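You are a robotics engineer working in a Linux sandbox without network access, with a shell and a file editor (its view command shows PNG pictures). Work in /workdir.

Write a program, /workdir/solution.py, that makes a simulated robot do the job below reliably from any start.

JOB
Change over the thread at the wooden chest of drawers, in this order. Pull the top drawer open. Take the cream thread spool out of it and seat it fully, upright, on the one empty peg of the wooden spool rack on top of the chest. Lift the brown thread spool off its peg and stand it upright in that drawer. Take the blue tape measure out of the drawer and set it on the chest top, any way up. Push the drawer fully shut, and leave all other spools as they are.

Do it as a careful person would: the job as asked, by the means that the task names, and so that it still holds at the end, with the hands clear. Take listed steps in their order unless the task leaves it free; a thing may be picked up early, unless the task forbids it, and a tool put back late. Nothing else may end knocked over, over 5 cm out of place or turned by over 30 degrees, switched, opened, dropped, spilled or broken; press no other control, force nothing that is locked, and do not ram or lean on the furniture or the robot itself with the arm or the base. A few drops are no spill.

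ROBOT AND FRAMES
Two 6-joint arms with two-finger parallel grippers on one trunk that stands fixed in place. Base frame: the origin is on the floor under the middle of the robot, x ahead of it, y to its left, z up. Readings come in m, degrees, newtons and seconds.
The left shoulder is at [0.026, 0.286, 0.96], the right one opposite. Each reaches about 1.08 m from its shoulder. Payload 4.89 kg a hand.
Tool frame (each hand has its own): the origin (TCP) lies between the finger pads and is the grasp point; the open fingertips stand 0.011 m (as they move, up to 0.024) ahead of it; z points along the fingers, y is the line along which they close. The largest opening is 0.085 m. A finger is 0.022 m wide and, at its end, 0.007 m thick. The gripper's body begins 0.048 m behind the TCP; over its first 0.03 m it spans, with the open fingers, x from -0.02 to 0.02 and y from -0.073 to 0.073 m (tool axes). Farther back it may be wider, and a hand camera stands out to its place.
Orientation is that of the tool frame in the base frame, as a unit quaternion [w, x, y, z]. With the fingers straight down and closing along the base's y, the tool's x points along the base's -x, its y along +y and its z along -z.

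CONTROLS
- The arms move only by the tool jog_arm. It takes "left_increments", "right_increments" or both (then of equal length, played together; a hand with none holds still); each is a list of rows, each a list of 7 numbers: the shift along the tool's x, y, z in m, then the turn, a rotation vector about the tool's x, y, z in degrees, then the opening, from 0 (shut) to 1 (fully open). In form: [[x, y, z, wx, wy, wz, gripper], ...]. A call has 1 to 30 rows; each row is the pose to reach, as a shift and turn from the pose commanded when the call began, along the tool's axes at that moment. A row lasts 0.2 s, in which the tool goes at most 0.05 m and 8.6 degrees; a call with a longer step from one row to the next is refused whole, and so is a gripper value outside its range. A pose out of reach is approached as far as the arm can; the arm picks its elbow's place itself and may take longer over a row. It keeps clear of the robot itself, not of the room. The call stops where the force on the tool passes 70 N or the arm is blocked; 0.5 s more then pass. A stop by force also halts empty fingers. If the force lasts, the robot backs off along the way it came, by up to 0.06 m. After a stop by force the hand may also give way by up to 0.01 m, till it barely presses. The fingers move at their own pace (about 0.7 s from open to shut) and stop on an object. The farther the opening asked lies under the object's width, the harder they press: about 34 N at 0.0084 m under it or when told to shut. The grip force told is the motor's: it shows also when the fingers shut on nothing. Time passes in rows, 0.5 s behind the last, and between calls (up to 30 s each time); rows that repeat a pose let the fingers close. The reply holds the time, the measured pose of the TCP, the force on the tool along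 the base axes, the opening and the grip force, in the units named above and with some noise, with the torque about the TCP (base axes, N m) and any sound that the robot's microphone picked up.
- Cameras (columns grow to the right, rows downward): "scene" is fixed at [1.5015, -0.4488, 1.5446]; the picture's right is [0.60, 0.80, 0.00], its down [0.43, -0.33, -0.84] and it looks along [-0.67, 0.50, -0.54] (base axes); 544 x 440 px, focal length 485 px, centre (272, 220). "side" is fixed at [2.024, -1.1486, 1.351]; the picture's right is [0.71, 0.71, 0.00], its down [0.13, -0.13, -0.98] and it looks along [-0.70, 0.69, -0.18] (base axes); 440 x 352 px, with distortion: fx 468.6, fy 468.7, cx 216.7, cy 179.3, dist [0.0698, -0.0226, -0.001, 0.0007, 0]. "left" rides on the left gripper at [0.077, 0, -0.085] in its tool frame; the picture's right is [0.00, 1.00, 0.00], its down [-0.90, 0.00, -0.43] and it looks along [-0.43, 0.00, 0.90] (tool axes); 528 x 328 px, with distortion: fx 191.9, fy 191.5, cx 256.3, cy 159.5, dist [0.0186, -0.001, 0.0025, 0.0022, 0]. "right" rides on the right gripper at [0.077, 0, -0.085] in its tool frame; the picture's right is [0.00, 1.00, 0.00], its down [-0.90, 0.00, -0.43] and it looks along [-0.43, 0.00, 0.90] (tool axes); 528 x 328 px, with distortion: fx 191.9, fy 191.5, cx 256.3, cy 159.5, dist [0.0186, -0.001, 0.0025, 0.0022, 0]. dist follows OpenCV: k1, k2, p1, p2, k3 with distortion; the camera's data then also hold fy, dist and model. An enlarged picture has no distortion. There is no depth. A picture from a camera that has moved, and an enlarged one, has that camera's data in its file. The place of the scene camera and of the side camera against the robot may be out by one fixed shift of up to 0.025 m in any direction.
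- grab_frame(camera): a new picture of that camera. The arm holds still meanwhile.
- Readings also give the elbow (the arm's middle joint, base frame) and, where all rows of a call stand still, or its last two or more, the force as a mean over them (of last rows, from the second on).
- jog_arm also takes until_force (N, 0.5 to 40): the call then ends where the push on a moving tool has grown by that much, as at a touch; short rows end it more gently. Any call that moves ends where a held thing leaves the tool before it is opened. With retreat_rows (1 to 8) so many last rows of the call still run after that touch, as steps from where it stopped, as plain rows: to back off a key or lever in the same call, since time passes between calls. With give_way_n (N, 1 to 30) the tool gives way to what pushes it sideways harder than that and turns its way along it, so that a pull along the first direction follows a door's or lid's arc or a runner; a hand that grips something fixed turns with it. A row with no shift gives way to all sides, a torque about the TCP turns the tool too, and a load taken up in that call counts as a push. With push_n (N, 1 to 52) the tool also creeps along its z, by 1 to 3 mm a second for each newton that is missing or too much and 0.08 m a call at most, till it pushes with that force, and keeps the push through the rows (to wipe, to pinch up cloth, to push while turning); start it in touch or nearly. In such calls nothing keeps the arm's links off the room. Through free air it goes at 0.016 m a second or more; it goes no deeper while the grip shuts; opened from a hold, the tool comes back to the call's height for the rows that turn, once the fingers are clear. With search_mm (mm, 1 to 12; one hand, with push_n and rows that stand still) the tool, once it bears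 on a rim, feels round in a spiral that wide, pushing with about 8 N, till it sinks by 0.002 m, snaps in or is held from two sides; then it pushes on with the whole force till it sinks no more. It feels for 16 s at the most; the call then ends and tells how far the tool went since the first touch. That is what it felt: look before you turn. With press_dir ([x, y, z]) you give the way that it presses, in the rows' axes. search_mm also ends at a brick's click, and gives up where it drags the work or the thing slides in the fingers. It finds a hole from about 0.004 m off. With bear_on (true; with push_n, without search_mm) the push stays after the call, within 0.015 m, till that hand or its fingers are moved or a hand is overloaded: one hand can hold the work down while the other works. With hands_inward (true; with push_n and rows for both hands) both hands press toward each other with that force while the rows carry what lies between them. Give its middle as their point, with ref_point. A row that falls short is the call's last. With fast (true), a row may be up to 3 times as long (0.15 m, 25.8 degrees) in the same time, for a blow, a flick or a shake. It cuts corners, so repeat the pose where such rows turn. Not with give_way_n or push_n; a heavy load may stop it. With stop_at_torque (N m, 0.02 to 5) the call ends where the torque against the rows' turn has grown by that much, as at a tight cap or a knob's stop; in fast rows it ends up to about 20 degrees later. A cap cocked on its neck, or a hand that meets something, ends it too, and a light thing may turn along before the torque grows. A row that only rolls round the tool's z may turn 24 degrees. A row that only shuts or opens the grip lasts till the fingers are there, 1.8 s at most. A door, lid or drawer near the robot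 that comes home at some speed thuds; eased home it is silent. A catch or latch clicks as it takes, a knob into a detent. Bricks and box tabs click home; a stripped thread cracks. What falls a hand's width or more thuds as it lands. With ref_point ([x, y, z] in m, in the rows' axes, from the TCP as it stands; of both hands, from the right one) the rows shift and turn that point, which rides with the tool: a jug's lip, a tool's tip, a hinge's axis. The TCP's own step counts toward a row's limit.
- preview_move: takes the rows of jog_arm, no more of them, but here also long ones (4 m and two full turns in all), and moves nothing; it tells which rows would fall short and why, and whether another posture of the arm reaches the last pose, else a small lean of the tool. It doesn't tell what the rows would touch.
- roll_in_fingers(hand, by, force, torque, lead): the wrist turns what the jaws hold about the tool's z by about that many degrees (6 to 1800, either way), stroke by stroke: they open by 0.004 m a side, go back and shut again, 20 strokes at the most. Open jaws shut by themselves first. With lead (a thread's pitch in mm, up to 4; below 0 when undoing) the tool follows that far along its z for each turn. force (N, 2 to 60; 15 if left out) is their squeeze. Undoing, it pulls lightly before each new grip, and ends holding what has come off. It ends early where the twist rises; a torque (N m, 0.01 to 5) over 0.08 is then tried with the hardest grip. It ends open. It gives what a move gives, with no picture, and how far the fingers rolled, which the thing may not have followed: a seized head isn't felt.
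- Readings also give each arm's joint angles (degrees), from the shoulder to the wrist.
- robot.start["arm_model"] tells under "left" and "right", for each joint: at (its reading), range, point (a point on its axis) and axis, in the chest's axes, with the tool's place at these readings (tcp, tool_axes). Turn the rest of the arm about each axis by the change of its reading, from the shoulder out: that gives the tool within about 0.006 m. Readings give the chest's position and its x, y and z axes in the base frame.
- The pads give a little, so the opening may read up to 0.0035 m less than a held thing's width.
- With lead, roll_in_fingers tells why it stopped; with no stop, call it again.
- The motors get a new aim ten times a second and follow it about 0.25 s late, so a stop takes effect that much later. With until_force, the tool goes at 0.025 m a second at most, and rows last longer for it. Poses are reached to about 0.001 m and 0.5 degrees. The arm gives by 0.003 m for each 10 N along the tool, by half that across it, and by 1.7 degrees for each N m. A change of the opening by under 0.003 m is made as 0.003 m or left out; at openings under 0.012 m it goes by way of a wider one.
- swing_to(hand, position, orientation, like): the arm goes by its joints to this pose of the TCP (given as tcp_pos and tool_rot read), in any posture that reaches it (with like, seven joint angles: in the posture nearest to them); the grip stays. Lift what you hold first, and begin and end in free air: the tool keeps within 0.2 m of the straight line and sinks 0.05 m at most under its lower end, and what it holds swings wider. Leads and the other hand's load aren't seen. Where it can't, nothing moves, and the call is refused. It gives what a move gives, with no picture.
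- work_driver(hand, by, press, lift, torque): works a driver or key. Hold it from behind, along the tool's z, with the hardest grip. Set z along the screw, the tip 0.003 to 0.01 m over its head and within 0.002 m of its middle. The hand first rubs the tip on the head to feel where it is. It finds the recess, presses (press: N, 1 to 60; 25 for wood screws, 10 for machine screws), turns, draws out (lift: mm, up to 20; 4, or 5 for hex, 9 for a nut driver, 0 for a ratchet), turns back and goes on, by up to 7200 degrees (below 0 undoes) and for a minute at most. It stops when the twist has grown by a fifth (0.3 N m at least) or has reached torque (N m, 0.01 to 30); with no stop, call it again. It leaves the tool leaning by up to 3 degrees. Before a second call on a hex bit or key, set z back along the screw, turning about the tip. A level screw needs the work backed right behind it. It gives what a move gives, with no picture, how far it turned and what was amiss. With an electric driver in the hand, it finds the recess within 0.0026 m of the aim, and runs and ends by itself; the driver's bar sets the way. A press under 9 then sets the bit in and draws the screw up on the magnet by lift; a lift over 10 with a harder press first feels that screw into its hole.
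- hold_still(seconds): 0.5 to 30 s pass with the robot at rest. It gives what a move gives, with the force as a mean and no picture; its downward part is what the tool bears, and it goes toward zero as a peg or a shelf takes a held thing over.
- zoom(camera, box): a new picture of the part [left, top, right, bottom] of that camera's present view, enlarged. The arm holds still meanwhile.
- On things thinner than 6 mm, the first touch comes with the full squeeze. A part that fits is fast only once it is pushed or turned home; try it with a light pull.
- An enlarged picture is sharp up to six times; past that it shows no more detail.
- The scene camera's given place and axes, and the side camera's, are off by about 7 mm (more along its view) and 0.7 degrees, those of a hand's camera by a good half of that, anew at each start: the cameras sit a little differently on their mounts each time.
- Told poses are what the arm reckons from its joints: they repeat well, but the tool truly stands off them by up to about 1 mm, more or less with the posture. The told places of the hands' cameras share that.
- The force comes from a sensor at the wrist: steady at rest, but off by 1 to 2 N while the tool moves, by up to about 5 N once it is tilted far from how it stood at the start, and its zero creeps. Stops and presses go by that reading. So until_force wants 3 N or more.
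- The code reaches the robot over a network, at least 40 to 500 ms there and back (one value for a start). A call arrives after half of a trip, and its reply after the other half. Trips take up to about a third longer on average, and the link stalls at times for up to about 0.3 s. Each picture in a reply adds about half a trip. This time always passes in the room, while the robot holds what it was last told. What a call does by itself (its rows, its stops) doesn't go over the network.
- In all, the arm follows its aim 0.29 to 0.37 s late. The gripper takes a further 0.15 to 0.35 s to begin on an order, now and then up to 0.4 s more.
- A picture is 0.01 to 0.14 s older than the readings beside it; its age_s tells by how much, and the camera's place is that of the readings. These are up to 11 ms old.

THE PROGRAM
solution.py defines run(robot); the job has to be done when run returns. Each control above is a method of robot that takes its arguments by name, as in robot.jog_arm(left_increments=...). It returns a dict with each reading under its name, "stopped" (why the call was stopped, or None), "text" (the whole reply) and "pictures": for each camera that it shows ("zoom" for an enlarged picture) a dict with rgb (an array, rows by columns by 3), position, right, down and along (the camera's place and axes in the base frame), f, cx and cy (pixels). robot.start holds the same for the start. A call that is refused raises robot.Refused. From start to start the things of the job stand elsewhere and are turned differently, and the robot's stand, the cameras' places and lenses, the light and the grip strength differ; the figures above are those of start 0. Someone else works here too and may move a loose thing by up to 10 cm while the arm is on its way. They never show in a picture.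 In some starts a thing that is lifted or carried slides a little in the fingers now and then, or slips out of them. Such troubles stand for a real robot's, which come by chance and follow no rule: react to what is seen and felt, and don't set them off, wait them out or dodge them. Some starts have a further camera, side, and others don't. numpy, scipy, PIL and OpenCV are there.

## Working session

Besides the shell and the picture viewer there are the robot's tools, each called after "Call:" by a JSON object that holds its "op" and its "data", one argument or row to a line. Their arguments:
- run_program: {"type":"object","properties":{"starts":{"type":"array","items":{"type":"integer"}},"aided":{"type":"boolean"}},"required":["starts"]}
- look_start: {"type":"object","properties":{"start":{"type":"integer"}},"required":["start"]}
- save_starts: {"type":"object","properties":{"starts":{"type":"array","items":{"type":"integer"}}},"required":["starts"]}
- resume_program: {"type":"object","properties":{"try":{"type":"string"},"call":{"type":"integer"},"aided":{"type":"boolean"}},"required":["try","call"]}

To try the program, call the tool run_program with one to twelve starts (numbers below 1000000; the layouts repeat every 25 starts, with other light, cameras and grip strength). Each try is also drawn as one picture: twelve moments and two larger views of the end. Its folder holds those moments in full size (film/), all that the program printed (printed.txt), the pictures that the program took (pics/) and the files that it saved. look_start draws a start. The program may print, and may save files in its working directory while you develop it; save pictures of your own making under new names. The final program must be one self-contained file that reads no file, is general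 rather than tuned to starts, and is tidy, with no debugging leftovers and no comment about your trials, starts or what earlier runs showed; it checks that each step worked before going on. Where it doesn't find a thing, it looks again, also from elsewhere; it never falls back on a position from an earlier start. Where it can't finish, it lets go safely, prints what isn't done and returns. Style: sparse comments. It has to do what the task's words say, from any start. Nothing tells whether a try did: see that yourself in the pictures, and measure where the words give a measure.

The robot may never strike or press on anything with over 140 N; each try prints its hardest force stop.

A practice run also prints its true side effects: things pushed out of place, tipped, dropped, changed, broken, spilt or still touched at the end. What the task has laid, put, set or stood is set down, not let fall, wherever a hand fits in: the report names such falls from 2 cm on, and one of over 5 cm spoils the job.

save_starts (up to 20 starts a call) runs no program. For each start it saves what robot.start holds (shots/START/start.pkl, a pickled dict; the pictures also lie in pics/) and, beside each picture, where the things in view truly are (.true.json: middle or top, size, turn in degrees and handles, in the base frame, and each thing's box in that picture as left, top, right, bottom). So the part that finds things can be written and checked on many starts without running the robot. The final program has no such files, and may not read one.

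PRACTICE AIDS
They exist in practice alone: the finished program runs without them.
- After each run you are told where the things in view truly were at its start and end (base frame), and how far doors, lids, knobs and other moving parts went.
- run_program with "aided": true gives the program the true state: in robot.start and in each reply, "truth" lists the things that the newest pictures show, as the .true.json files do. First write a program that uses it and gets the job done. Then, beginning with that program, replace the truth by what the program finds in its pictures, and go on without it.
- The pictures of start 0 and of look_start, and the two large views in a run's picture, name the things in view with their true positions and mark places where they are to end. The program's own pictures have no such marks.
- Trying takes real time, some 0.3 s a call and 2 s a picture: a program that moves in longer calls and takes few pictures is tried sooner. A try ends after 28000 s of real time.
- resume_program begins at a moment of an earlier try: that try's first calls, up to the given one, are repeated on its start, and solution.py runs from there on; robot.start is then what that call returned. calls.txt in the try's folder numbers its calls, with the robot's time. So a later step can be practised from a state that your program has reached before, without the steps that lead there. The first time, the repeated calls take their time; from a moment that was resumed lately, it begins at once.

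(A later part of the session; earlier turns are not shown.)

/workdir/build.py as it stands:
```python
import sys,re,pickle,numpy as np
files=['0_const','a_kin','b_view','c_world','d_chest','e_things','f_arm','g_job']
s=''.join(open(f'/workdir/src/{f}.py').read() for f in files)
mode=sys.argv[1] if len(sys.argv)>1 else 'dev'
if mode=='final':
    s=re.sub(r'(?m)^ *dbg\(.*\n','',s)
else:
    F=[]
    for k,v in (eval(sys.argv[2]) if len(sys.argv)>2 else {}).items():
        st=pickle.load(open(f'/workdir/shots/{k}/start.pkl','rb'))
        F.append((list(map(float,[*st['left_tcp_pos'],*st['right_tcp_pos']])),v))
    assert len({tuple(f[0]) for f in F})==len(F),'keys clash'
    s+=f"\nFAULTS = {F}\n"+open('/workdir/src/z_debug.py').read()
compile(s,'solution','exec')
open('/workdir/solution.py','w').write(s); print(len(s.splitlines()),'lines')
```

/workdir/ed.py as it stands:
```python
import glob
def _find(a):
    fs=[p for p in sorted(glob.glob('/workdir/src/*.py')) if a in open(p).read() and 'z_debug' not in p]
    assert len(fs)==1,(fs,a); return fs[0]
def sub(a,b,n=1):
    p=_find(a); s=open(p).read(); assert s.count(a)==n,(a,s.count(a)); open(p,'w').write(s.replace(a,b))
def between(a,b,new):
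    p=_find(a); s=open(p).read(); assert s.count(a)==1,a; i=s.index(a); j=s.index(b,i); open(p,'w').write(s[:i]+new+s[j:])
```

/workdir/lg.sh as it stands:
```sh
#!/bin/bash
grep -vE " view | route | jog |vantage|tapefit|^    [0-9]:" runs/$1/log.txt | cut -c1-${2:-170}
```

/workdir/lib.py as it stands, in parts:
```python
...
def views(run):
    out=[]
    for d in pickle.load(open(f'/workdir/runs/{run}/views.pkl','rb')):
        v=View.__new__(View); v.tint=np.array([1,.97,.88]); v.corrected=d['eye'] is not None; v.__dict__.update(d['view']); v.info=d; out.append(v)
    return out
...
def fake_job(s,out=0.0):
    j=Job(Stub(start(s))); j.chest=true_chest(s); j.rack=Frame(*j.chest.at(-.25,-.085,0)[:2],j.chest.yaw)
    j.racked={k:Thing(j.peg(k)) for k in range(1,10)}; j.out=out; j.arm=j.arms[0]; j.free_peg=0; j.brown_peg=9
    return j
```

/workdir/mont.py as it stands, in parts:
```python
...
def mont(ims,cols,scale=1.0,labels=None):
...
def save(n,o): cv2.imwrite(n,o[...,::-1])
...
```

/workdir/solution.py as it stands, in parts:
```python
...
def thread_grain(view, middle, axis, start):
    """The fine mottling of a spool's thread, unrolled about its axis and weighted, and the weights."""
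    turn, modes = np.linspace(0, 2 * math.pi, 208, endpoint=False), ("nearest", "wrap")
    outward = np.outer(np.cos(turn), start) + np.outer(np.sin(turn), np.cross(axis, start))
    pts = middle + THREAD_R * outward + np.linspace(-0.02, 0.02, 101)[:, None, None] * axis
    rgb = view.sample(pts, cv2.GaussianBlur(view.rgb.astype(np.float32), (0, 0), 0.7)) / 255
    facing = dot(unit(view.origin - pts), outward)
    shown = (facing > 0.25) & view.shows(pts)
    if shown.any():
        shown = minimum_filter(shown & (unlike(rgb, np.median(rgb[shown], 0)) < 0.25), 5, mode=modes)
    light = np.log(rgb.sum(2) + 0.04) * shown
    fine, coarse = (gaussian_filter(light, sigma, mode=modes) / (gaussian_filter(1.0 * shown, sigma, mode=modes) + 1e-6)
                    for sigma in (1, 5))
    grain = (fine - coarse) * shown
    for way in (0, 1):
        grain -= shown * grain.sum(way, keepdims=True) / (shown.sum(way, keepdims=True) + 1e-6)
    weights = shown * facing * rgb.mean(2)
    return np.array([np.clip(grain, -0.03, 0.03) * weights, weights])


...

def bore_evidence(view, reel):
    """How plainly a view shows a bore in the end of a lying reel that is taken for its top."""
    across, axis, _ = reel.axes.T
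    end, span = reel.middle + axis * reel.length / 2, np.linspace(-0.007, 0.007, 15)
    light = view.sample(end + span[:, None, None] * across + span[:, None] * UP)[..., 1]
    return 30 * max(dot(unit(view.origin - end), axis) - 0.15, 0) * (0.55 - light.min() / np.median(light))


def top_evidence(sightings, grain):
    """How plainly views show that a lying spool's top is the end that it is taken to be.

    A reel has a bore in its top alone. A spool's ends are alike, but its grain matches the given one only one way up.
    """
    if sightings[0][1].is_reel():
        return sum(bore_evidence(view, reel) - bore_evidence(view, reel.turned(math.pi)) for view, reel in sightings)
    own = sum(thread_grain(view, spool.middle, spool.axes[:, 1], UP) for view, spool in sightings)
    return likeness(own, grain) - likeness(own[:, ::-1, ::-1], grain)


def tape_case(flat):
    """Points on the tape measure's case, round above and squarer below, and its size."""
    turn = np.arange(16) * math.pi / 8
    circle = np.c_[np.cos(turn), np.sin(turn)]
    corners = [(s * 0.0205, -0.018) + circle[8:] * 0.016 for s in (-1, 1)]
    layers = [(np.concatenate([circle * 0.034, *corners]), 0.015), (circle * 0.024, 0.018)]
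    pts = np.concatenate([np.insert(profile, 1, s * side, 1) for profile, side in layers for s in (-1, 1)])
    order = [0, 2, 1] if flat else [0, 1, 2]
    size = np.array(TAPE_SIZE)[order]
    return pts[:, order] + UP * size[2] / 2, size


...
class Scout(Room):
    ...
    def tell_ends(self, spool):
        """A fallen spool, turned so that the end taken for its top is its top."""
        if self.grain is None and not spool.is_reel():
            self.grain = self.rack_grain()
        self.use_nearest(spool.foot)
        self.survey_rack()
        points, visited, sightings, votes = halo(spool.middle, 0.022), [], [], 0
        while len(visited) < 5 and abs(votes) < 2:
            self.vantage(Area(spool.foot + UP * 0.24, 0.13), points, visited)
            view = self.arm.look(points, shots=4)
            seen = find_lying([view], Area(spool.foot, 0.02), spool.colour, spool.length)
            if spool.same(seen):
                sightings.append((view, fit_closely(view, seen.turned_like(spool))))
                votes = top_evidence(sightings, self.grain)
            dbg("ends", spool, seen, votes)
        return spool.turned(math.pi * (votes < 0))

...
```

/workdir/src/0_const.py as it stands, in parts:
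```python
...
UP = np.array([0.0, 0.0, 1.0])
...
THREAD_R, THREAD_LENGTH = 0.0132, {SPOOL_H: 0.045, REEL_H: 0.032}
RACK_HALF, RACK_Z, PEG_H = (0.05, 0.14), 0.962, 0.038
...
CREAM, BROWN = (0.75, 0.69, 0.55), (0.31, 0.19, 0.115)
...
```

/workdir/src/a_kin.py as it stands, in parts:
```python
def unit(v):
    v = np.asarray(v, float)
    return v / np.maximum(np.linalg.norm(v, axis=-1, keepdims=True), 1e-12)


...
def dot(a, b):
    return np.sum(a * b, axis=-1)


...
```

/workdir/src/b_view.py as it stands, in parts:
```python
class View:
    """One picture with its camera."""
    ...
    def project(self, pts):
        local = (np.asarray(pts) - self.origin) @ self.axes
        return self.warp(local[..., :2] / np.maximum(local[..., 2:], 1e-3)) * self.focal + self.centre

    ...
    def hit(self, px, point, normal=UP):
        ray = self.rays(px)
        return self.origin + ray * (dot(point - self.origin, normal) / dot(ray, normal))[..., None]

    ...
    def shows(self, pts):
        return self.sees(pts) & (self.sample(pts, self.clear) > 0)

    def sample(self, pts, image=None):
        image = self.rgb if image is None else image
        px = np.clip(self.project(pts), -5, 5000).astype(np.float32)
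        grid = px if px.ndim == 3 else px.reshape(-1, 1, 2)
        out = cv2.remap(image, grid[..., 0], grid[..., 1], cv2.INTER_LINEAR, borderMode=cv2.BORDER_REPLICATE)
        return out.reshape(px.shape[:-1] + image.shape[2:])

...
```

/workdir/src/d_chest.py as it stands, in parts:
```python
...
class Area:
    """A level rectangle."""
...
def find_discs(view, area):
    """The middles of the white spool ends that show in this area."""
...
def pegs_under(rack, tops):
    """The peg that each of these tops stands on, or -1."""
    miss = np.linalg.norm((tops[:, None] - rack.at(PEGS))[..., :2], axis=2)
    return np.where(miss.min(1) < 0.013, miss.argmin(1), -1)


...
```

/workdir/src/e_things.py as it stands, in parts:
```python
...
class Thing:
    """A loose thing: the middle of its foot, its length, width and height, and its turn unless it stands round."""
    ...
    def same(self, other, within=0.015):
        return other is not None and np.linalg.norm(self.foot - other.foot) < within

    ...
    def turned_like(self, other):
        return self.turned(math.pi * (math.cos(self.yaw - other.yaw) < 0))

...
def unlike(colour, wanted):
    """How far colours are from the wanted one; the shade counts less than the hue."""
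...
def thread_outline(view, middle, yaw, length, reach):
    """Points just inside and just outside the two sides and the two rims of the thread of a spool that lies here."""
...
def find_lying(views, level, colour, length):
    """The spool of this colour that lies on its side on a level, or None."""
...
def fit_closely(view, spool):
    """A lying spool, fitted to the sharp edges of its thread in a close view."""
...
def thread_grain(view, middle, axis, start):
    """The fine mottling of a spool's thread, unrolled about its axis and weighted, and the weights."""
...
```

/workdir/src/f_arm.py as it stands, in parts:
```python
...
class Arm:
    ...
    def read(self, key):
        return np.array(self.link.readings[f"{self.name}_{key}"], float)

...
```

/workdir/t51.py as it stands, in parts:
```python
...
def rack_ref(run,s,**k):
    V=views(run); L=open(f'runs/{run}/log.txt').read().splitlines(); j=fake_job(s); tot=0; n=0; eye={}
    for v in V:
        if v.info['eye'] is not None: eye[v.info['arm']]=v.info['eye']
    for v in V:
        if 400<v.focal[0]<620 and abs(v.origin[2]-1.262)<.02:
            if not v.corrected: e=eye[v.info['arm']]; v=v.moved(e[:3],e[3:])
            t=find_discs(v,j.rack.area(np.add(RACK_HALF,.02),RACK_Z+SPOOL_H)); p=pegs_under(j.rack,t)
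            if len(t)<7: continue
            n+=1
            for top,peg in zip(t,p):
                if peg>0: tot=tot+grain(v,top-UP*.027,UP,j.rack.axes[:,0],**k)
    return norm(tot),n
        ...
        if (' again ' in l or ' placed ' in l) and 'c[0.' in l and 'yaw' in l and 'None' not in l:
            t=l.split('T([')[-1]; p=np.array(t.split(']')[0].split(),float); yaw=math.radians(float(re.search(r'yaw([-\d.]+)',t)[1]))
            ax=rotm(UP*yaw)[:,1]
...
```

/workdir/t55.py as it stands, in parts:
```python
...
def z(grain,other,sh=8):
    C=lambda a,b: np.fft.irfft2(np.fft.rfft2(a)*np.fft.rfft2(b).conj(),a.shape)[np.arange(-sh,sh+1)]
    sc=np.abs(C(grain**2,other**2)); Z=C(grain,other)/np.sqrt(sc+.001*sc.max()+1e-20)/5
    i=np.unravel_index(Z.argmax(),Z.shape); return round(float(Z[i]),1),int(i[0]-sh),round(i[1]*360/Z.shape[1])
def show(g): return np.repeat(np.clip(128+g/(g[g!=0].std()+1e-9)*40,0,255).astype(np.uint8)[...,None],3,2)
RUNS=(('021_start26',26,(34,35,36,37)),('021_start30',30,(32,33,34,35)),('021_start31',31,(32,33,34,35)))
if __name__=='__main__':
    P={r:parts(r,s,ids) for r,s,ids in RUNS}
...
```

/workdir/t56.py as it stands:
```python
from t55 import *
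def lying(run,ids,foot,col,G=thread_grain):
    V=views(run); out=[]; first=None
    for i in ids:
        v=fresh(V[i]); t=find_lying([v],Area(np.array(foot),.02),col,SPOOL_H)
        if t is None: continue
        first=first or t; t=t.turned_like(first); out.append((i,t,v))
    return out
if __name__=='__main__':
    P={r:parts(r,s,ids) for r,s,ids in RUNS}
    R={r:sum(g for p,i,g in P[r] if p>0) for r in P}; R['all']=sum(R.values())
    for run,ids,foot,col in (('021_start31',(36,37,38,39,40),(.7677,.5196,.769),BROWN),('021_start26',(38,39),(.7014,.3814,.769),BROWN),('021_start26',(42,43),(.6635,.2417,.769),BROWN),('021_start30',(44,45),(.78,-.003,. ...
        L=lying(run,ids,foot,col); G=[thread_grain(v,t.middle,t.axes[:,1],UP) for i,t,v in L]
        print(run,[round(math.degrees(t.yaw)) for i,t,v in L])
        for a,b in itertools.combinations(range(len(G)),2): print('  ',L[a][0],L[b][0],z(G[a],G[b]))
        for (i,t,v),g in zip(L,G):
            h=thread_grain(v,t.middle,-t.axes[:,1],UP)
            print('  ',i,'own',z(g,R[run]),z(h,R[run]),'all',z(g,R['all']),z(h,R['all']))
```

Call:
{"op": "run_program", "data": {
  "starts": [26,31,30,25],
  "aided": true
}}

```text
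start 26: the program ran to its end; ended at 394 s after 140 calls; force stops 0; side effects: none; picture: runs/022_start26/film.png
truly, at the start (base frame, m): top notions chest drawer middle [0.797, 0.051, 0.81], slid to 0.0 (shut 0.0, open 0.343); free peg top [0.904, 0.33, 0.962], turned -135.0 degrees; thread spool middle [1.019, 0.151, 0.989], turned -135.0 degrees; notions chest top top [0.845, 0.004, 0.95], turned -135.0 degrees; measuring jug middle [0.704, -0.138, 1.022], turned -135.0 degrees
truly, at the end (base frame, m): top notions chest drawer middle [0.797, 0.051, 0.81], slid to 0.0 (shut 0.0, open 0.343); thread spool middle [0.905, 0.33, 0.989], turned -147.0 degrees; free peg top [0.904, 0.33, 0.962], turned -135.0 degrees; thread spool middle [0.849, -0.031, 0.796], turned 120.0 degrees; tape measure middle [0.642, 0.033, 0.983], turned 0.0 degrees; notions chest top top [0.845, 0.004, 0.95], turned -135.0 degrees; measuring jug middle [0.704, -0.138, 1.022], turned -135.0 degrees
truly, parts that move: top notions chest drawer slides from 0 (shut) to 343 (open) mm: 0 at the start, 0 to 343 on the way, 0 at the end; second notions chest drawer slides from 0 (shut) to 343 (open) mm: 0 at the start, 0 to 0 on the way, 0 at the end
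stow brown: injected drop
Done.

start 31: the program ran to its end; ended at 437 s after 210 calls; force stops 0; side effects: none; picture: runs/022_start31/film.png
truly, at the start (base frame, m): top notions chest drawer middle [0.797, 0.051, 0.81], slid to 0.0 (shut 0.0, open 0.343); free peg top [0.904, 0.33, 0.962], turned -135.0 degrees; thread spool middle [1.019, 0.151, 0.989], turned -135.0 degrees; notions chest top top [0.845, 0.004, 0.95], turned -135.0 degrees; measuring jug middle [0.704, -0.138, 1.022], turned -135.0 degrees; fabric offcut middle [0.847, 0.012, 0.951], its own corners [[1.019, -0.011, 0.95], [0.847, 0.175, 0.952], [0.692, 0.04, 0.951], [0.864, -0.145, 0.955]], 100% lying open
truly, at the end (base frame, m): top notions chest drawer middle [0.797, 0.051, 0.81], slid to 0.0 (shut 0.0, open 0.343); thread spool middle [0.905, 0.331, 0.989], turned -140.0 degrees; free peg top [0.904, 0.33, 0.962], turned -135.0 degrees; thread spool middle [0.778, -0.102, 0.796], turned -67.0 degrees; tape measure middle [0.835, 0.226, 0.983], turned 106.0 degrees; notions chest top top [0.845, 0.004, 0.95], turned -135.0 degrees; measuring jug middle [0.704, -0.138, 1.022], turned -135.0 degrees; fabric offcut middle [0.847, 0.012, 0.951], its own corners [[1.019, -0.011, 0.95], [0.847, 0.175, 0.952], [0.692, 0.04, 0.951], [0.864, -0.145, 0.955]], 100% lying open
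truly, parts that move: top notions chest drawer slides from 0 (shut) to 343 (open) mm: 0 at the start, 0 to 343 on the way, 0 at the end; second notions chest drawer slides from 0 (shut) to 343 (open) mm: 0 at the start, 0 to 0 on the way, 0 at the end
stow brown: injected drop
Done.

start 30: the program ran to its end; ended at 538 s after 232 calls; force stops 0; side effects: none; picture: runs/022_start30/film.png
truly, at the start (base frame, m): top notions chest drawer middle [1.0, 0.228, 0.81], slid to 0.0 (shut 0.0, open 0.343); free peg top [0.727, 0.106, 0.962], turned 0.0 degrees; thread spool middle [0.773, 0.314, 0.989], turned 0.0 degrees; notions chest top top [1.0, 0.295, 0.95], turned 0.0 degrees; thread spool middle [0.727, 0.262, 0.989], turned 0.0 degrees; thread spool middle [0.727, 0.21, 0.989], turned 0.0 degrees; thread spool middle [0.727, 0.314, 0.989], turned 0.0 degrees; thread spool middle [0.727, 0.158, 0.989], turned 0.0 degrees; thread spool middle [0.773, 0.262, 0.989], turned 0.0 degrees; thread spool middle [0.773, 0.21, 0.989], turned 0.0 degrees; spool rack middle [0.75, 0.21, 0.975], turned 0.0 degrees; thread spool middle [0.773, 0.158, 0.989], turned 0.0 degrees; thread spool middle [0.773, 0.106, 0.989], turned 0.0 degrees
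truly, at the end (base frame, m): top notions chest drawer middle [1.0, 0.228, 0.81], slid to 0.0 (shut 0.0, open 0.343); thread spool middle [0.727, 0.107, 0.989], turned 123.0 degrees; free peg top [0.727, 0.106, 0.962], turned 0.0 degrees; thread spool middle [0.702, 0.367, 0.796], turned -5.0 degrees; tape measure middle [0.66, 0.129, 0.983], turned -135.0 degrees; notions chest top top [1.0, 0.295, 0.95], turned 0.0 degrees; thread spool middle [0.727, 0.262, 0.989], turned 0.0 degrees; thread spool middle [0.727, 0.21, 0.989], turned 0.0 degrees; thread spool middle [0.727, 0.314, 0.989], turned 0.0 degrees; thread spool middle [0.727, 0.158, 0.989], turned 0.0 degrees; thread spool middle [0.773, 0.262, 0.989], turned 0.0 degrees; thread spool middle [0.773, 0.21, 0.989], turned 0.0 degrees; spool rack middle [0.75, 0.21, 0.975], turned 0.0 degrees; thread spool middle [0.773, 0.158, 0.989], turned 0.0 degrees; thread spool middle [0.773, 0.106, 0.989], turned 0.0 degrees
truly, parts that move: top notions chest drawer slides from 0 (shut) to 343 (open) mm: 0 at the start, 0 to 343 on the way, 0 at the end; second notions chest drawer slides from 0 (shut) to 343 (open) mm: 0 at the start, 0 to 0 on the way, 0 at the end
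seat cream: injected drop
Done.

start 25: the program ran to its end; ended at 625 s after 286 calls; force stops 0; side effects: none; picture: runs/022_start25/film.png
truly, at the start (base frame, m): top notions chest drawer middle [0.95, 0.228, 0.81], slid to 0.0 (shut 0.0, open 0.343); free peg top [0.677, 0.106, 0.962], turned 0.0 degrees; thread spool middle [0.723, 0.314, 0.989], turned 0.0 degrees; notions chest top top [0.95, 0.295, 0.95], turned 0.0 degrees; thread spool middle [0.677, 0.158, 0.989], turned 0.0 degrees; thread spool middle [0.677, 0.21, 0.989], turned 0.0 degrees
truly, at the end (base frame, m): top notions chest drawer middle [0.95, 0.228, 0.81], slid to 0.0 (shut 0.0, open 0.343); thread spool middle [0.676, 0.106, 0.989], turned -54.0 degrees; free peg top [0.677, 0.106, 0.962], turned 0.0 degrees; thread spool middle [0.652, 0.341, 0.796], turned 8.0 degrees; tape measure middle [0.61, 0.128, 0.983], turned -89.0 degrees; notions chest top top [0.95, 0.295, 0.95], turned 0.0 degrees; thread spool middle [0.677, 0.158, 0.989], turned 0.0 degrees; thread spool middle [0.677, 0.21, 0.989], turned 0.0 degrees
truly, parts that move: top notions chest drawer slides from 0 (shut) to 343 (open) mm: 0 at the start, 0 to 343 on the way, 0 at the end; second notions chest drawer slides from 0 (shut) to 343 (open) mm: 0 at the start, 0 to 0 on the way, 0 at the end
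stow brown: injected drop
stow brown: it is out of the hands' reach
Done.
```

```bash
cd /workdir; for s in 26 31 30 25; do echo == $s; ./lg.sh 022_start$s 200 | sed -n '/INJECTED/,$p' | grep -E "ends|TROUBLE|plan|placed|strayed" | sed -E 's/,c\[[^]]*\]//g' | cut -c1-140; done
```

```text
== 26
[71 198 371] TROUBLE injected drop 
[99 260 495] plan -2.0670 left 10 [-0.0024  0.      0.0188] [ 0.1678  0.0446 -0.9848] False
[113 302 560] placed T([0.6058 0.2105 0.769 ],h0.0540) T([0.6061 0.2112 0.769 ],h0.0540)
[113 302 565] plan -1.6068 left 30 [-0.0003  0.      0.0044] [-0.0268 -0.4993 -0.866 ] False
[128 347 629] placed T([0.6419 0.0334 0.95  ],h0.0670,yaw-179.9) T([0.6418 0.0332 0.95  ],h0.0670,yaw180.1)
== 31
[67 167 326] TROUBLE injected drop 
[123 248 497] ends T([0.7821 0.411  0.769 ],h0.0290,yaw331.8) T([0.7828 0.4112 0.769 ],h0.0290,yaw150.6) 1.9891
[128 252 507] ends T([0.7821 0.411  0.769 ],h0.0290,yaw331.8) T([0.7819 0.4116 0.769 ],h0.0290,yaw149.7) 1.3352
[134 262 526] ends T([0.7821 0.411  0.769 ],h0.0290,yaw331.8) T([0.7819 0.4102 0.769 ],h0.0290,yaw153.4) 0.8583
[139 266 535] ends T([0.7821 0.411  0.769 ],h0.0290,yaw331.8) T([0.7811 0.4089 0.769 ],h0.0290,yaw149.4) 0.8489
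[144 269 544] ends T([0.7821 0.411  0.769 ],h0.0290,yaw331.8) T([0.7834 0.4114 0.769 ],h0.0290,yaw149.7) 0.8243
[144 269 557] plan -15.2237 left 0 [0.     0.     0.0165] [ 0.  0. -1.] False
[158 316 630] placed T([0.8335 0.2255 0.95  ],h0.0290,yaw-314.9) T([0.8337 0.2261 0.95  ],h0.0290,yaw46.1)
[164 321 641] ends T([0.8337 0.2261 0.95  ],h0.0290,yaw46.1) T([0.834  0.2256 0.95  ],h0.0290,yaw44.5) 1.6884
[169 328 653] ends T([0.8337 0.2261 0.95  ],h0.0290,yaw46.1) T([0.8314 0.2278 0.95  ],h0.0290,yaw49.5) 3.4386
[169 328 655] plan -8.9611 left 65 [-0.0063  0.      0.0205] [-0.0074  0.4226 -0.9063] False
[183 359 699] placed T([0.5364 0.1405 0.769 ],h0.0540) T([0.5349 0.1394 0.769 ],h0.0540)
[183 359 700] plan -1.7986 left -20 [0.0002 0.     0.0045] [-0.3324 -0.0805 -0.9397] False
[197 392 745] placed T([0.8335 0.2255 0.95  ],h0.0670,yaw-254.9) T([0.8344 0.2249 0.95  ],h0.0670,yaw104.8)
== 30
[63 158 304] TROUBLE injected drop 
[132 260 505] ends T([ 0.8593 -0.0427  0.769 ],h0.0290,yaw121.4) T([ 0.8591 -0.0455  0.769 ],h0.0290,yaw121.6) 5.6977
[132 260 518] plan -16.1822 right 0 [0.     0.     0.0165] [ 0.  0. -1.] False
[147 309 607] placed T([ 0.7794 -0.0015  0.769 ],h0.0290,yaw-135.1) T([ 0.78   -0.0014  0.769 ],h0.0290,yaw225.0)
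[153 314 620] ends T([ 0.78   -0.0014  0.769 ],h0.0290,yaw225.0) T([ 0.7808 -0.0012  0.769 ],h0.0290,yaw45.4) 5.1062
[153 314 620] plan -11.8137 right 65 [-0.0063  0.      0.0205] [-0.2991  0.2985 -0.9063] False
[168 353 678] placed T([0.8596 0.1289 0.95  ],h0.0540) T([0.8587 0.1295 0.95  ],h0.0540)
[168 353 686] plan -9.1764 left 5 [-0.0012  0.      0.0189] [ 0.0001 -0.0872 -0.9962] False
[191 417 772] plan -11.8173 left -20 [0.0068 0.     0.0308] [-0.2624  0.2194 -0.9397] False
[205 452 820] placed T([0.7014 0.0236 0.769 ],h0.0540) T([0.7021 0.024  0.769 ],h0.0540)
[205 452 825] plan -0.2061 right 20 [-0.0053  0.      0.0226] [-0.3289  0.0937 -0.9397] False
[220 493 878] placed T([0.6596 0.1292 0.95  ],h0.0670,yaw44.9) T([0.6587 0.13   0.95  ],h0.0670,yaw45.3)
== 25
[86 220 420] TROUBLE injected drop 
[155 314 610] ends T([ 0.8382 -0.0818  0.769 ],h0.0290,yaw139.4) T([ 0.8389 -0.0821  0.769 ],h0.0290,yaw136.8) 0.0220
[160 319 620] ends T([ 0.8382 -0.0818  0.769 ],h0.0290,yaw139.4) T([ 0.8382 -0.0812  0.769 ],h0.0290,yaw135.2) -1.0923
[166 331 640] ends T([ 0.8382 -0.0818  0.769 ],h0.0290,yaw139.4) T([ 0.8378 -0.0816  0.769 ],h0.0290,yaw135.7) -0.9608
[172 340 655] ends T([ 0.8382 -0.0818  0.769 ],h0.0290,yaw139.4) T([ 0.8388 -0.0807  0.769 ],h0.0290,yaw137.6) -0.4284
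[177 346 667] ends T([ 0.8382 -0.0818  0.769 ],h0.0290,yaw139.4) T([ 0.839  -0.0836  0.769 ],h0.0290,yaw138.3) -0.3117
[177 346 677] plan -11.7491 right 0 [0.     0.     0.0165] [ 0.  0. -1.] False
[193 398 759] placed T([ 0.7903 -0.0022  0.769 ],h0.0290,yaw-135.0) T([ 0.7906 -0.001   0.769 ],h0.0290,yaw222.4)
[199 403 770] ends T([ 0.7906 -0.001   0.769 ],h0.0290,yaw222.4) T([ 0.79   -0.0007  0.769 ],h0.0290,yaw45.5) -6.6164
[199 403 771] TROUBLE it is out of the hands' reach 
[219 435 829] ends T([ 0.7907 -0.002   0.769 ],h0.0290,yaw45.7) T([ 0.7898 -0.0021  0.769 ],h0.0290,yaw47.3) 6.4133
[219 435 841] plan -14.2045 right -10 [0.     0.     0.0165] [ 0.1212  0.1243 -0.9848] False
[235 488 933] placed T([ 0.6647 -0.0422  0.769 ],h0.0290,yaw-135.0) T([ 0.6649 -0.0425  0.769 ],h0.0290,yaw225.6)
[241 492 943] ends T([ 0.6649 -0.0425  0.769 ],h0.0290,yaw225.6) T([ 0.6657 -0.0437  0.769 ],h0.0290,yaw47.7) 6.3807
[241 492 943] plan -13.1716 right -50 [0.0054 0.     0.022 ] [-0.459  0.45  -0.766] False
[257 528 996] placed T([ 0.6523 -0.0022  0.769 ],h0.0540) T([ 0.6512 -0.0017  0.769 ],h0.0540)
[257 528 999] plan -2.1282 right -10 [0.0001 0.     0.0045] [-0.0655 -0.1608 -0.9848] False
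[273 576 1059] placed T([0.6103 0.1283 0.95  ],h0.0670,yaw-90.0) T([0.6106 0.1273 0.95  ],h0.0670,yaw271.2)
```

```bash
cd /workdir; cat > t61.py <<'E'
from t55 import *
import re,sys
def zz(a,b,sh=4):
    a,b=(v/(w+.3*w.max()+1e-9) for v,w in (a,b)); return z(a,b,sh)
def load(run,s):
    V=views(run); j=fake_job(s); ref=0; sets=[]; last=None; parts=[]
    L=open(f'runs/{run}/log.txt').read().splitlines()
    for n,l in enumerate(L):
        if ' view ' in l:
            last=int(l.split(' view ')[1].split()[0]); v=V[last]
            if v.rgb.dtype==np.float32 and v.origin[2]>1.14 and v.origin[2]<1.16:
                c=v.hit(v.size/2,UP*(RACK_Z+.027)); t=find_discs(v,Area(c+UP*.027,.016))
                for top in t:
                    g=thread_grain(v,top-UP*.027,UP,j.rack.axes[:,0]); ref=ref+g; parts.append((last,pegs_under(j.rack,top[None])[0],g))
        if ' ends ' in l:
            t=l.split('T([')[1]; p=np.array(t.split(']')[0].split(),float); yaw=math.radians(float(re.search(r'yaw([-\d.]+)',t)[1]))
            col=CREAM if 'c[0.75' in t else BROWN; sp=Thing(p,(.029,.054,.029),yaw,col)
            if not sets or not sets[-1][0].same(sp,1e-4): sets.append((sp,[]))
            sets[-1][1].append(last)
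    return V,ref,sets,parts
def draw(v,t):
    im=np.clip(v.rgb*1.5,0,255).astype(np.uint8).copy()
    for p in v.project(thread_outline(v,t.middle,t.yaw,t.length,0)[0].reshape(-1,3)): cv2.circle(im,p.round().astype(int).tolist(),2,(0,255,0),-1)
    return im
N=lambda g: g[0]/(g[1]+.3*g[1].max())
if __name__=='__main__':
    ims=[];refs=[]
    for run,s in (('022_start31',31),('022_start25',25),('022_start30',30)):
        V,ref,sets,parts=load(run,s); refs.append(ref); print(run,[(i,int(p)) for i,p,g in parts],[zz(ref,r) for r in refs[:-1]])
        ims.append(cv2.resize(show(N(ref)),(528,328))); ims.append(cv2.resize(np.repeat((ref[1]/ref[1].max()*255).astype(np.uint8)[...,None],3,2),(528,328)))
        for sp,ids in sets:
            tot=0
            for i in ids:
                v=V[i]; t=fit_closely(v,find_lying([v],Area(sp.foot,.02),sp.colour,sp.length).turned_like(sp)); g=thread_grain(v,t.middle,t.axes[:,1],UP); tot=tot+g
                print('  ',i,t.foot,round(math.degrees(t.yaw),1),zz(g,ref),zz(g[:,::-1,::-1],ref),'sum',zz(tot,ref),zz(tot[:,::-1,::-1],ref))
                if len(ids)>2 and len(ims)%6: ims.append(draw(v,t))
            print()
    save('v/a.png',mont(ims,4,.7))
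E
python3 t61.py
```

```text
022_start31 [(34, 6), (35, 3), (36, 5), (37, 6), (39, 5), (40, 6), (42, 7), (43, 6), (44, 8)] []
   46 [0.7834 0.4127 0.769 ] 329.4 (4.6, -1, 246) (2.6, -4, 183) sum (4.6, -1, 246) (2.6, -4, 183)
   47 [0.7821 0.4117 0.769 ] 329.5 (4.3, 2, 246) (2.1, 4, 331) sum (3.9, 1, 246) (2.4, -4, 185)
   48 [0.7825 0.41   0.769 ] 329.3 (1.8, -4, 19) (2.1, 0, 310) sum (3.5, 1, 246) (2.0, -4, 185)
   49 [0.7818 0.4102 0.769 ] 328.9 (3.0, 2, 248) (2.2, -4, 144) sum (3.4, 1, 246) (2.1, -4, 183)
   50 [0.7834 0.4112 0.769 ] 329.4 (2.8, 1, 246) (1.9, 3, 350) sum (3.4, 1, 246) (2.0, -4, 183)

   54 [0.8343 0.2274 0.95  ] 45.0 (4.2, 0, 248) (2.4, -1, 102) sum (4.2, 0, 248) (2.4, -1, 102)
   55 [0.8316 0.228  0.95  ] 45.1 (5.6, 0, 246) (2.3, -4, 73) sum (6.0, 0, 248) (2.6, -4, 73)

022_start25 [(40, 6), (41, 3), (42, 5), (43, 6), (44, 7), (45, 5), (46, 6), (47, 8), (48, 7), (49, 6), (50, 8), (53, 4), (55, 8), (56, 4), (57, 3)] [(14.0, 0, 0)]
   58 [ 0.8376 -0.0826  0.769 ] 139.4 (3.7, -1, 22) (3.7, -2, 305) sum (3.7, -1, 22) (3.7, -2, 305)
   59 [ 0.8392 -0.0817  0.769 ] 138.7 (3.1, 3, 22) (3.0, 0, 299) sum (2.3, 0, 273) (3.6, -2, 305)
   60 [ 0.8374 -0.083   0.769 ] 138.6 (3.1, -1, 22) (2.5, 3, 299) sum (2.5, 0, 22) (3.5, -2, 305)
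   61 [ 0.8391 -0.0809  0.769 ] 138.3 (3.7, 3, 22) (2.9, 0, 310) sum (2.2, -3, 277) (3.6, -3, 306)
   62 [ 0.8383 -0.082   0.769 ] 139.1 (5.1, 2, 24) (2.7, 2, 249) sum (3.0, 2, 22) (3.7, -3, 306)

   67 [ 0.7907 -0.0023  0.769 ] 225.4 (2.5, 1, 156) (9.1, 2, 21) sum (2.5, 1, 156) (9.1, 2, 21)

   78 [ 0.7909 -0.0021  0.769 ] 45.2 (8.9, 3, 22) (2.5, 1, 227) sum (8.9, 3, 22) (2.5, 1, 227)

   83 [ 0.6659 -0.0429  0.769 ] 225.1 (8.9, -1, 22) (2.1, -4, 135) sum (8.9, -1, 22) (2.1, -4, 135)

022_start30 [(34, 6), (35, 3), (36, 5), (37, 6), (38, 7), (39, 5), (40, 6), (42, 7), (43, 4), (44, 8), (50, 8), (51, 3)] [(11.3, -1, 0), (12.3, 0, 0)]
   52 [ 0.8576 -0.0442  0.769 ] 119.6 (4.8, 0, 336) (2.3, 0, 164) sum (4.8, 0, 336) (2.3, 0, 164)

   57 [ 0.7805 -0.0037  0.769 ] 225.6 (7.8, 0, 334) (2.0, 2, 21) sum (7.8, 0, 334) (2.0, 2, 21)
```

View /workdir/v/a.png

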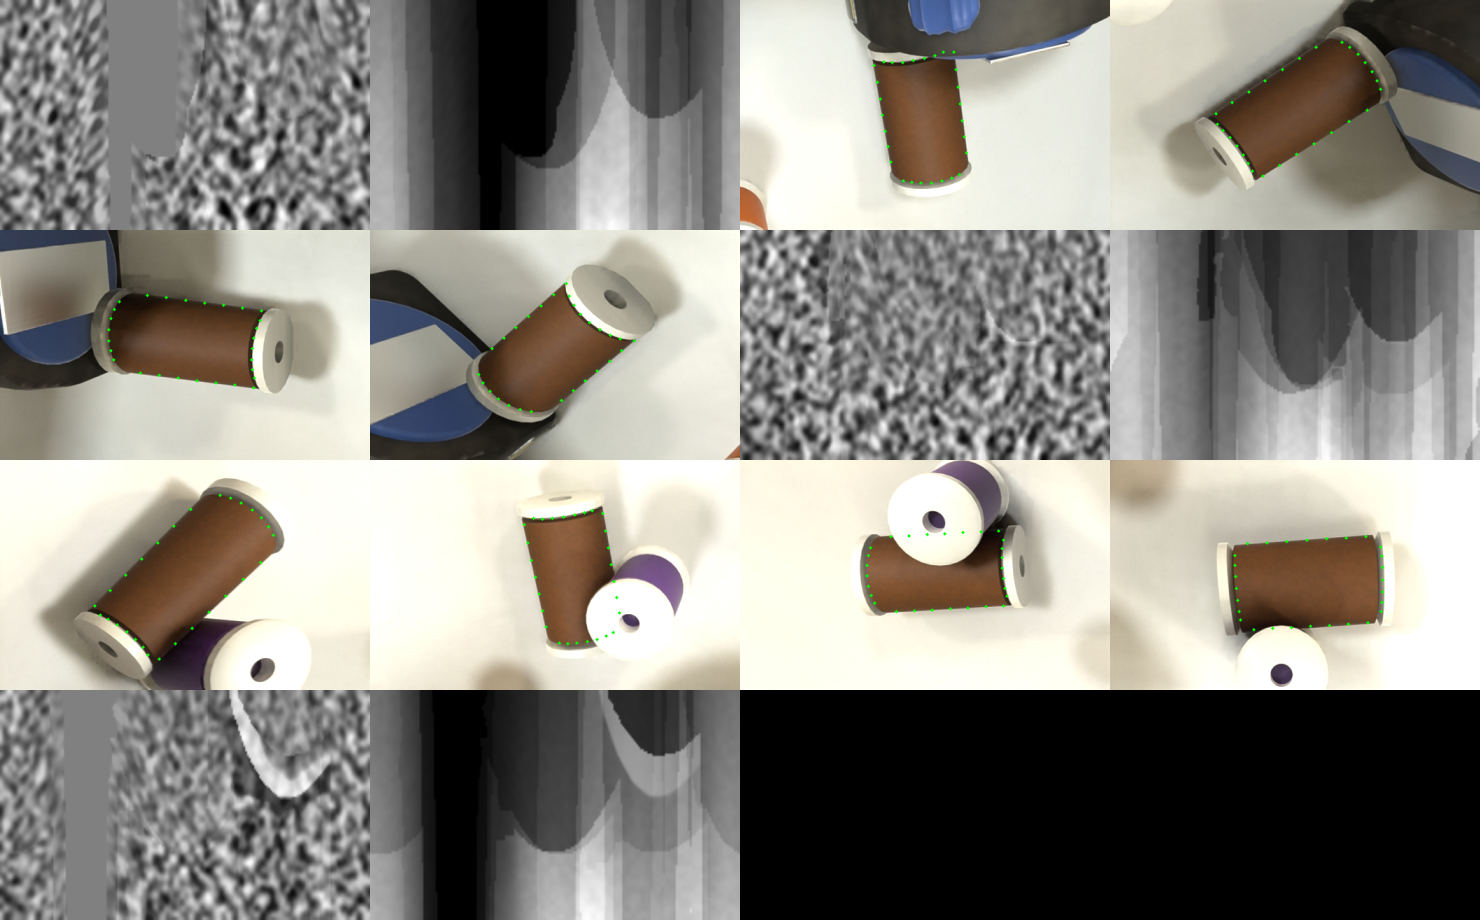

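```bash
cd /workdir; cat > t62.py <<'E'
from t61 import *
from t56 import lying
import t61,os
def G(view,middle,axis,start,lo=1,hi=5,loc=6,e0=0,pw=1):
    turn, modes = np.linspace(0, 2 * math.pi, 208, endpoint=False), ("nearest", "wrap")
    outward = np.outer(np.cos(turn), start) + np.outer(np.sin(turn), np.cross(axis, start))
    pts = middle + THREAD_R * outward + np.linspace(-0.02, 0.02, 101)[:, None, None] * axis
    rgb = view.sample(pts, cv2.GaussianBlur(view.rgb.astype(np.float32), (0, 0), 0.7)) / 255
    facing = dot(unit(view.origin - pts), outward)
    shown = (facing > 0.25) & view.shows(pts)
    if shown.any():
        shown = minimum_filter(shown & (unlike(rgb, np.median(rgb[shown], 0)) < 0.25), 5, mode=modes)
    blur=lambda a,s: gaussian_filter(a*shown,s,mode=modes)/(gaussian_filter(1.0*shown,s,mode=modes)+1e-6)
    light = np.log(rgb.sum(2) + 0.04)
    grain=blur(light,lo)
    for _ in range(pw): grain=grain-blur(grain,hi)
    grain*=shown
    for way in (0, 1):
        grain -= shown * grain.sum(way, keepdims=True) / (shown.sum(way, keepdims=True) + 1e-6)
    weights = shown * facing * (rgb.mean(2) if not e0 else e0**2/(blur(grain**2,loc)+e0**2))
    return np.array([np.clip(grain, -0.03, 0.03) * weights, weights])
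def zmap(g,ref,sh=4):
    a,b=(v/(w+.3*w.max()+1e-9) for v,w in (g,ref))
    C=lambda a,b: np.fft.irfft2(np.fft.rfft2(a)*np.fft.rfft2(b).conj(),a.shape)[np.arange(-sh,sh+1)]
    sc=np.abs(C(a**2,b**2)); return C(a,b)/np.sqrt(sc+.001*sc.max()+1e-20)
def data():
    if os.path.exists('v/grain.pkl'): return pickle.load(open('v/grain.pkl','rb'))
    refs={};sets=[]
    for run,s,signs in (('022_start31',31,(1,1)),('022_start25',25,(1,-1,1,1)),('022_start30',30,(1,1))):
        V,ref,ss,parts=load(run,s); j=fake_job(s); refs[s]=[]
        for i in sorted({p[0] for p in parts}):
            v=V[i]; c=v.hit(v.size/2,UP*(RACK_Z+.027))
            refs[s]+=[(v.__dict__,top-UP*.027,j.rack.axes[:,0]) for top in find_discs(v,Area(c+UP*.027,.016))]
        for (sp,ids),sg in zip(ss,signs):
            T=[fit_closely(V[i],find_lying([V[i]],Area(sp.foot,.02),sp.colour,sp.length).turned_like(sp)) for i in ids]
            sets.append((run,[(V[i].__dict__,t.middle,sg*t.axes[:,1]) for i,t in zip(ids,T)]))
    for run,ids,foot,col,yaw in (('021_start31',(36,37,38,39,40),(.7677,.5196,.769),BROWN,176),('021_start26',(38,),(.7014,.3814,.769),BROWN,332),('021_start30',(36,37,38,39),(.869,-.11,.769),CREAM,155)):
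        sp=Thing(foot,(.029,.054,.029),math.radians(yaw),col); T=[(v,fit_closely(v,t.turned_like(sp))) for i,t,v in lying(run,ids,foot,col)]
        sets.append((run,[(v.__dict__,t.middle,t.axes[:,1]) for v,t in T]))
    pickle.dump((refs,sets),open('v/grain.pkl','wb')); return refs,sets
def mk(d):
    v=View.__new__(View); v.__dict__.update(d); return v
if __name__=='__main__':
  refs,sets=data()
  for k in (dict(),dict(e0=.005),dict(hi=3,e0=.005),dict(pw=2),dict(pw=2,e0=.005),dict(pw=2,e0=.01),dict(pw=3,e0=.005),dict(pw=2,hi=3.5,e0=.005),dict(pw=2,lo=1.5,e0=.005),dict(pw=2,lo=.6,e0=.005),dict(pw=2,hi=7,e0=.005),dict(pw=2,e0=.005,loc=3)):
    R={s:sum(G(mk(d),m,UP,a,**k) for d,m,a in refs[s]) for s in refs}; right=[];wrong=[];one=[];onew=[]
    for run,L in sets:
        gs=[G(mk(d),m,a,UP,**k) for d,m,a in L]
        for s in R:
            Z=np.array([[zmap(h,R[s]).max(0) for h in (g,g[:,::-1,::-1])] for g in gs])
            one+=list(Z[:,0].max(1)); onew+=list(Z[:,1].max(1))
            if len(gs)>2: m=Z.mean(0).max(1); right.append(m[0]); wrong.append(m[1])
    sd=np.mean(onew)/2.5; one=np.array(one)/sd; onew=np.array(onew)/sd
    print(k,'unit %.1f single: right p10/50 %.1f %.1f wrong max %.1f err %d/%d'%(sd,*np.percentile(one,(10,50)),onew.max(),np.sum(one<onew),len(one)),'sets',np.round((np.array(right)-wrong)/sd,1))
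E
python3 t62.py
```

```text
{} unit 5.0 single: right p10/50 2.6 4.3 wrong max 3.9 err 7/81 sets [ 1.6  3.3  1.2  2.1  0.9  0.7  2.2  2.8  1.1 -0.2  2.2  1.3]
{'e0': 0.005} unit 4.6 single: right p10/50 3.3 6.1 wrong max 3.7 err 2/81 sets [2.6 5.2 2.2 4.7 3.4 4.  2.8 4.2 2.1 0.7 2.9 2.2]
{'hi': 3, 'e0': 0.005} unit 4.1 single: right p10/50 3.9 7.3 wrong max 3.6 err 3/81 sets [4.  6.5 2.6 6.2 5.5 5.7 4.1 5.5 2.5 1.  3.1 2.4]
{'pw': 2} unit 4.6 single: right p10/50 3.3 6.0 wrong max 3.6 err 5/81 sets [3.  5.  1.7 4.8 3.8 3.4 3.6 4.4 1.7 0.5 2.2 2.1]
{'pw': 2, 'e0': 0.005} unit 4.5 single: right p10/50 3.7 6.9 wrong max 3.5 err 4/81 sets [3.5 6.1 2.4 5.6 5.2 5.4 3.5 5.1 2.4 0.9 2.8 2.2]
{'pw': 2, 'e0': 0.01} unit 4.6 single: right p10/50 3.7 6.6 wrong max 3.6 err 5/81 sets [3.4 5.8 2.3 5.3 4.8 5.2 3.6 4.8 2.3 0.9 2.7 2.2]
{'pw': 3, 'e0': 0.005} unit 4.5 single: right p10/50 3.9 7.2 wrong max 3.1 err 4/81 sets [3.8 6.2 2.2 5.7 5.5 5.7 3.9 5.4 2.3 1.  2.7 1.9]
{'pw': 2, 'hi': 3.5, 'e0': 0.005} unit 4.3 single: right p10/50 3.9 7.7 wrong max 3.5 err 3/81 sets [4.3 6.7 2.4 6.3 6.1 6.3 4.7 5.8 2.2 1.1 2.8 2. ]
{'pw': 2, 'lo': 1.5, 'e0': 0.005} unit 5.2 single: right p10/50 3.3 6.0 wrong max 3.6 err 4/81 sets [2.6 4.9 2.1 4.3 3.7 4.1 2.7 3.9 1.9 0.7 2.3 2. ]
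{'pw': 2, 'lo': 0.6, 'e0': 0.005} unit 3.9 single: right p10/50 4.0 7.9 wrong max 3.5 err 3/81 sets [4.2 7.2 2.6 6.7 6.3 6.5 4.3 6.  2.5 1.1 3.3 2.4]
{'pw': 2, 'hi': 7, 'e0': 0.005} unit 4.7 single: right p10/50 3.3 6.1 wrong max 3.7 err 2/81 sets [2.6 5.3 2.  4.5 4.2 4.3 2.8 4.3 2.2 0.8 2.9 2.4]
{'pw': 2, 'e0': 0.005, 'loc': 3} unit 4.4 single: right p10/50 3.7 7.2 wrong max 3.3 err 2/81 sets [3.7 6.5 2.3 5.9 5.5 5.8 3.7 5.6 2.4 0.9 2.9 2.4]
```

```bash
cd /workdir; sed -i 's/^  for k in .*/  for k in (dict(pw=1,lo=.6,hi=2.5,e0=.005,loc=3),dict(pw=2,lo=.6,hi=3,e0=.005,loc=3),dict(pw=2,lo=.6,hi=2,e0=.004,loc=3),dict(pw=1,lo=.6,hi=2,e0=.004,loc=3),dict(pw=1,lo=.6,hi=2.5,e0=.003,loc=4)):/' t62.py; python3 t62.py
```

```text
{'pw': 1, 'lo': 0.6, 'hi': 2.5, 'e0': 0.005, 'loc': 3} unit 3.4 single: right p10/50 4.3 9.0 wrong max 4.1 err 3/81 sets [5.  8.1 3.1 8.2 7.7 7.9 5.5 7.2 2.7 1.3 3.6 2.6]
{'pw': 2, 'lo': 0.6, 'hi': 3, 'e0': 0.005, 'loc': 3} unit 3.5 single: right p10/50 4.2 9.1 wrong max 4.0 err 3/81 sets [4.7 8.  3.  8.1 8.  8.1 5.2 7.3 2.5 1.3 3.4 2.4]
{'pw': 2, 'lo': 0.6, 'hi': 2, 'e0': 0.004, 'loc': 3} unit 3.1 single: right p10/50 3.7 8.7 wrong max 3.9 err 4/81 sets [4.4 8.  2.8 8.5 8.1 7.9 5.1 7.2 2.1 1.2 3.2 2.1]
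{'pw': 1, 'lo': 0.6, 'hi': 2, 'e0': 0.004, 'loc': 3} unit 3.2 single: right p10/50 4.4 9.4 wrong max 4.1 err 3/81 sets [5.  8.4 3.2 8.7 8.3 8.4 5.6 7.6 2.6 1.3 3.7 2.6]
{'pw': 1, 'lo': 0.6, 'hi': 2.5, 'e0': 0.003, 'loc': 4} unit 3.4 single: right p10/50 4.4 9.0 wrong max 4.0 err 3/81 sets [4.9 8.1 3.1 8.1 7.6 7.8 5.4 7.2 2.7 1.2 3.6 2.6]
```

```bash
cd /workdir; cat > e5.py <<'E'
from ed import *
between("    light = np.log(rgb.sum(2) + 0.04) * shown\n","def bore_evidence(",'''
    def blur(values, sigma):
        total, share = (gaussian_filter(a, sigma, mode=modes) for a in (values * shown, 1.0 * shown))
        return total / (share + 1e-6)

    light = blur(np.log(rgb.sum(2) + 0.04), 0.6)
    grain = (light - blur(light, 2)) * shown
    for way in (0, 1):
        grain -= shown * grain.sum(way, keepdims=True) / (shown.sum(way, keepdims=True) + 1e-6)
    weights = shown * facing / (1 + blur(grain ** 2, 3) / 0.004 ** 2)
    return np.array([np.clip(grain, -0.03, 0.03) * weights, weights])


def likeness(grain, other):
    """How well two grains agree at each turn, in multiples of what chance gives."""
    def correlation(a, b):
        return np.fft.irfft2(np.fft.rfft2(a) * np.fft.rfft2(b).conj(), a.shape)[np.arange(-4, 5)]

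    grain, other = (values / (weights + 0.3 * weights.max() + 1e-9) for values, weights in (grain, other))
    scatter = np.abs(correlation(grain ** 2, other ** 2))
    return np.max(correlation(grain, other) / np.sqrt(scatter + 0.001 * scatter.max() + 1e-30), 0) / 3.2


''')
between("    own = sum(thread_grain(","\n\ndef tape_case",'''    seen = [thread_grain(view, spool.middle, spool.axes[:, 1], UP) for view, spool in sightings]
    as_taken, other_way = (sum(likeness(own[:, ::way, ::way], grain) for own in seen).max() for way in (1, -1))
    return (as_taken - other_way) / math.sqrt(len(seen))
''')
sub("return 30 * max(dot(unit(view.origin - end), axis) - 0.15, 0)","return 45 * max(dot(unit(view.origin - end), axis) - 0.15, 0)")
sub("while len(visited) < 5 and abs(votes) < 2:","while len(visited) < 5 and abs(votes) < 3:")
E
python3 e5.py; python3 build.py dev; awk 'length>120 && !/dbg\(/' solution.py | head -20
```

```text
1873 lines
        inner, outer = view.sample(thread_outline(view, np.r_[x[:2], spool.middle[2]], x[2], spool.length, reach), light)
            times += (views[-1].shows(points) | views[-2].shows(points)) & ((times == 0) | (dot(rays, first_rays) < 0.98))
        self.reels = self.reels or [thing for thing in self.loose[FLOOR_Z] if thing.yaw is None and not thing.same(cream)]
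    if isinstance(a, Thing): return f"T({a.foot},h{a.size[2]:.4f}" + (f",yaw{math.degrees(a.yaw):.1f}" if a.yaw is not None else "") + (f",c{np.round(a.colour,2)}" if a.colour is not None else "") + ")"
    if isinstance(a, dict) and a and isinstance(next(iter(a.values())), Thing): return "".join(f"\n    {k}: {_fmt(v)}" for k, v in a.items())
        _VIEWS.append(dict(view=view.__dict__, arm=arm.name, pos=arm.pos, rot=arm.rot, gap=arm.gap, truth=arm.link.readings.get("truth"), eye=arm.eye_error, out=_JOB[0].out))
        if np.allclose(key, np.r_[robot.start["left_tcp_pos"], robot.start["right_tcp_pos"]], atol=2e-4): _FAULTS.extend(faults)
    return "tape" if t.colour is None and t.yaw is not None else "cream" if t.colour is not None and t.colour[1] > 0.4 else "brown"
```

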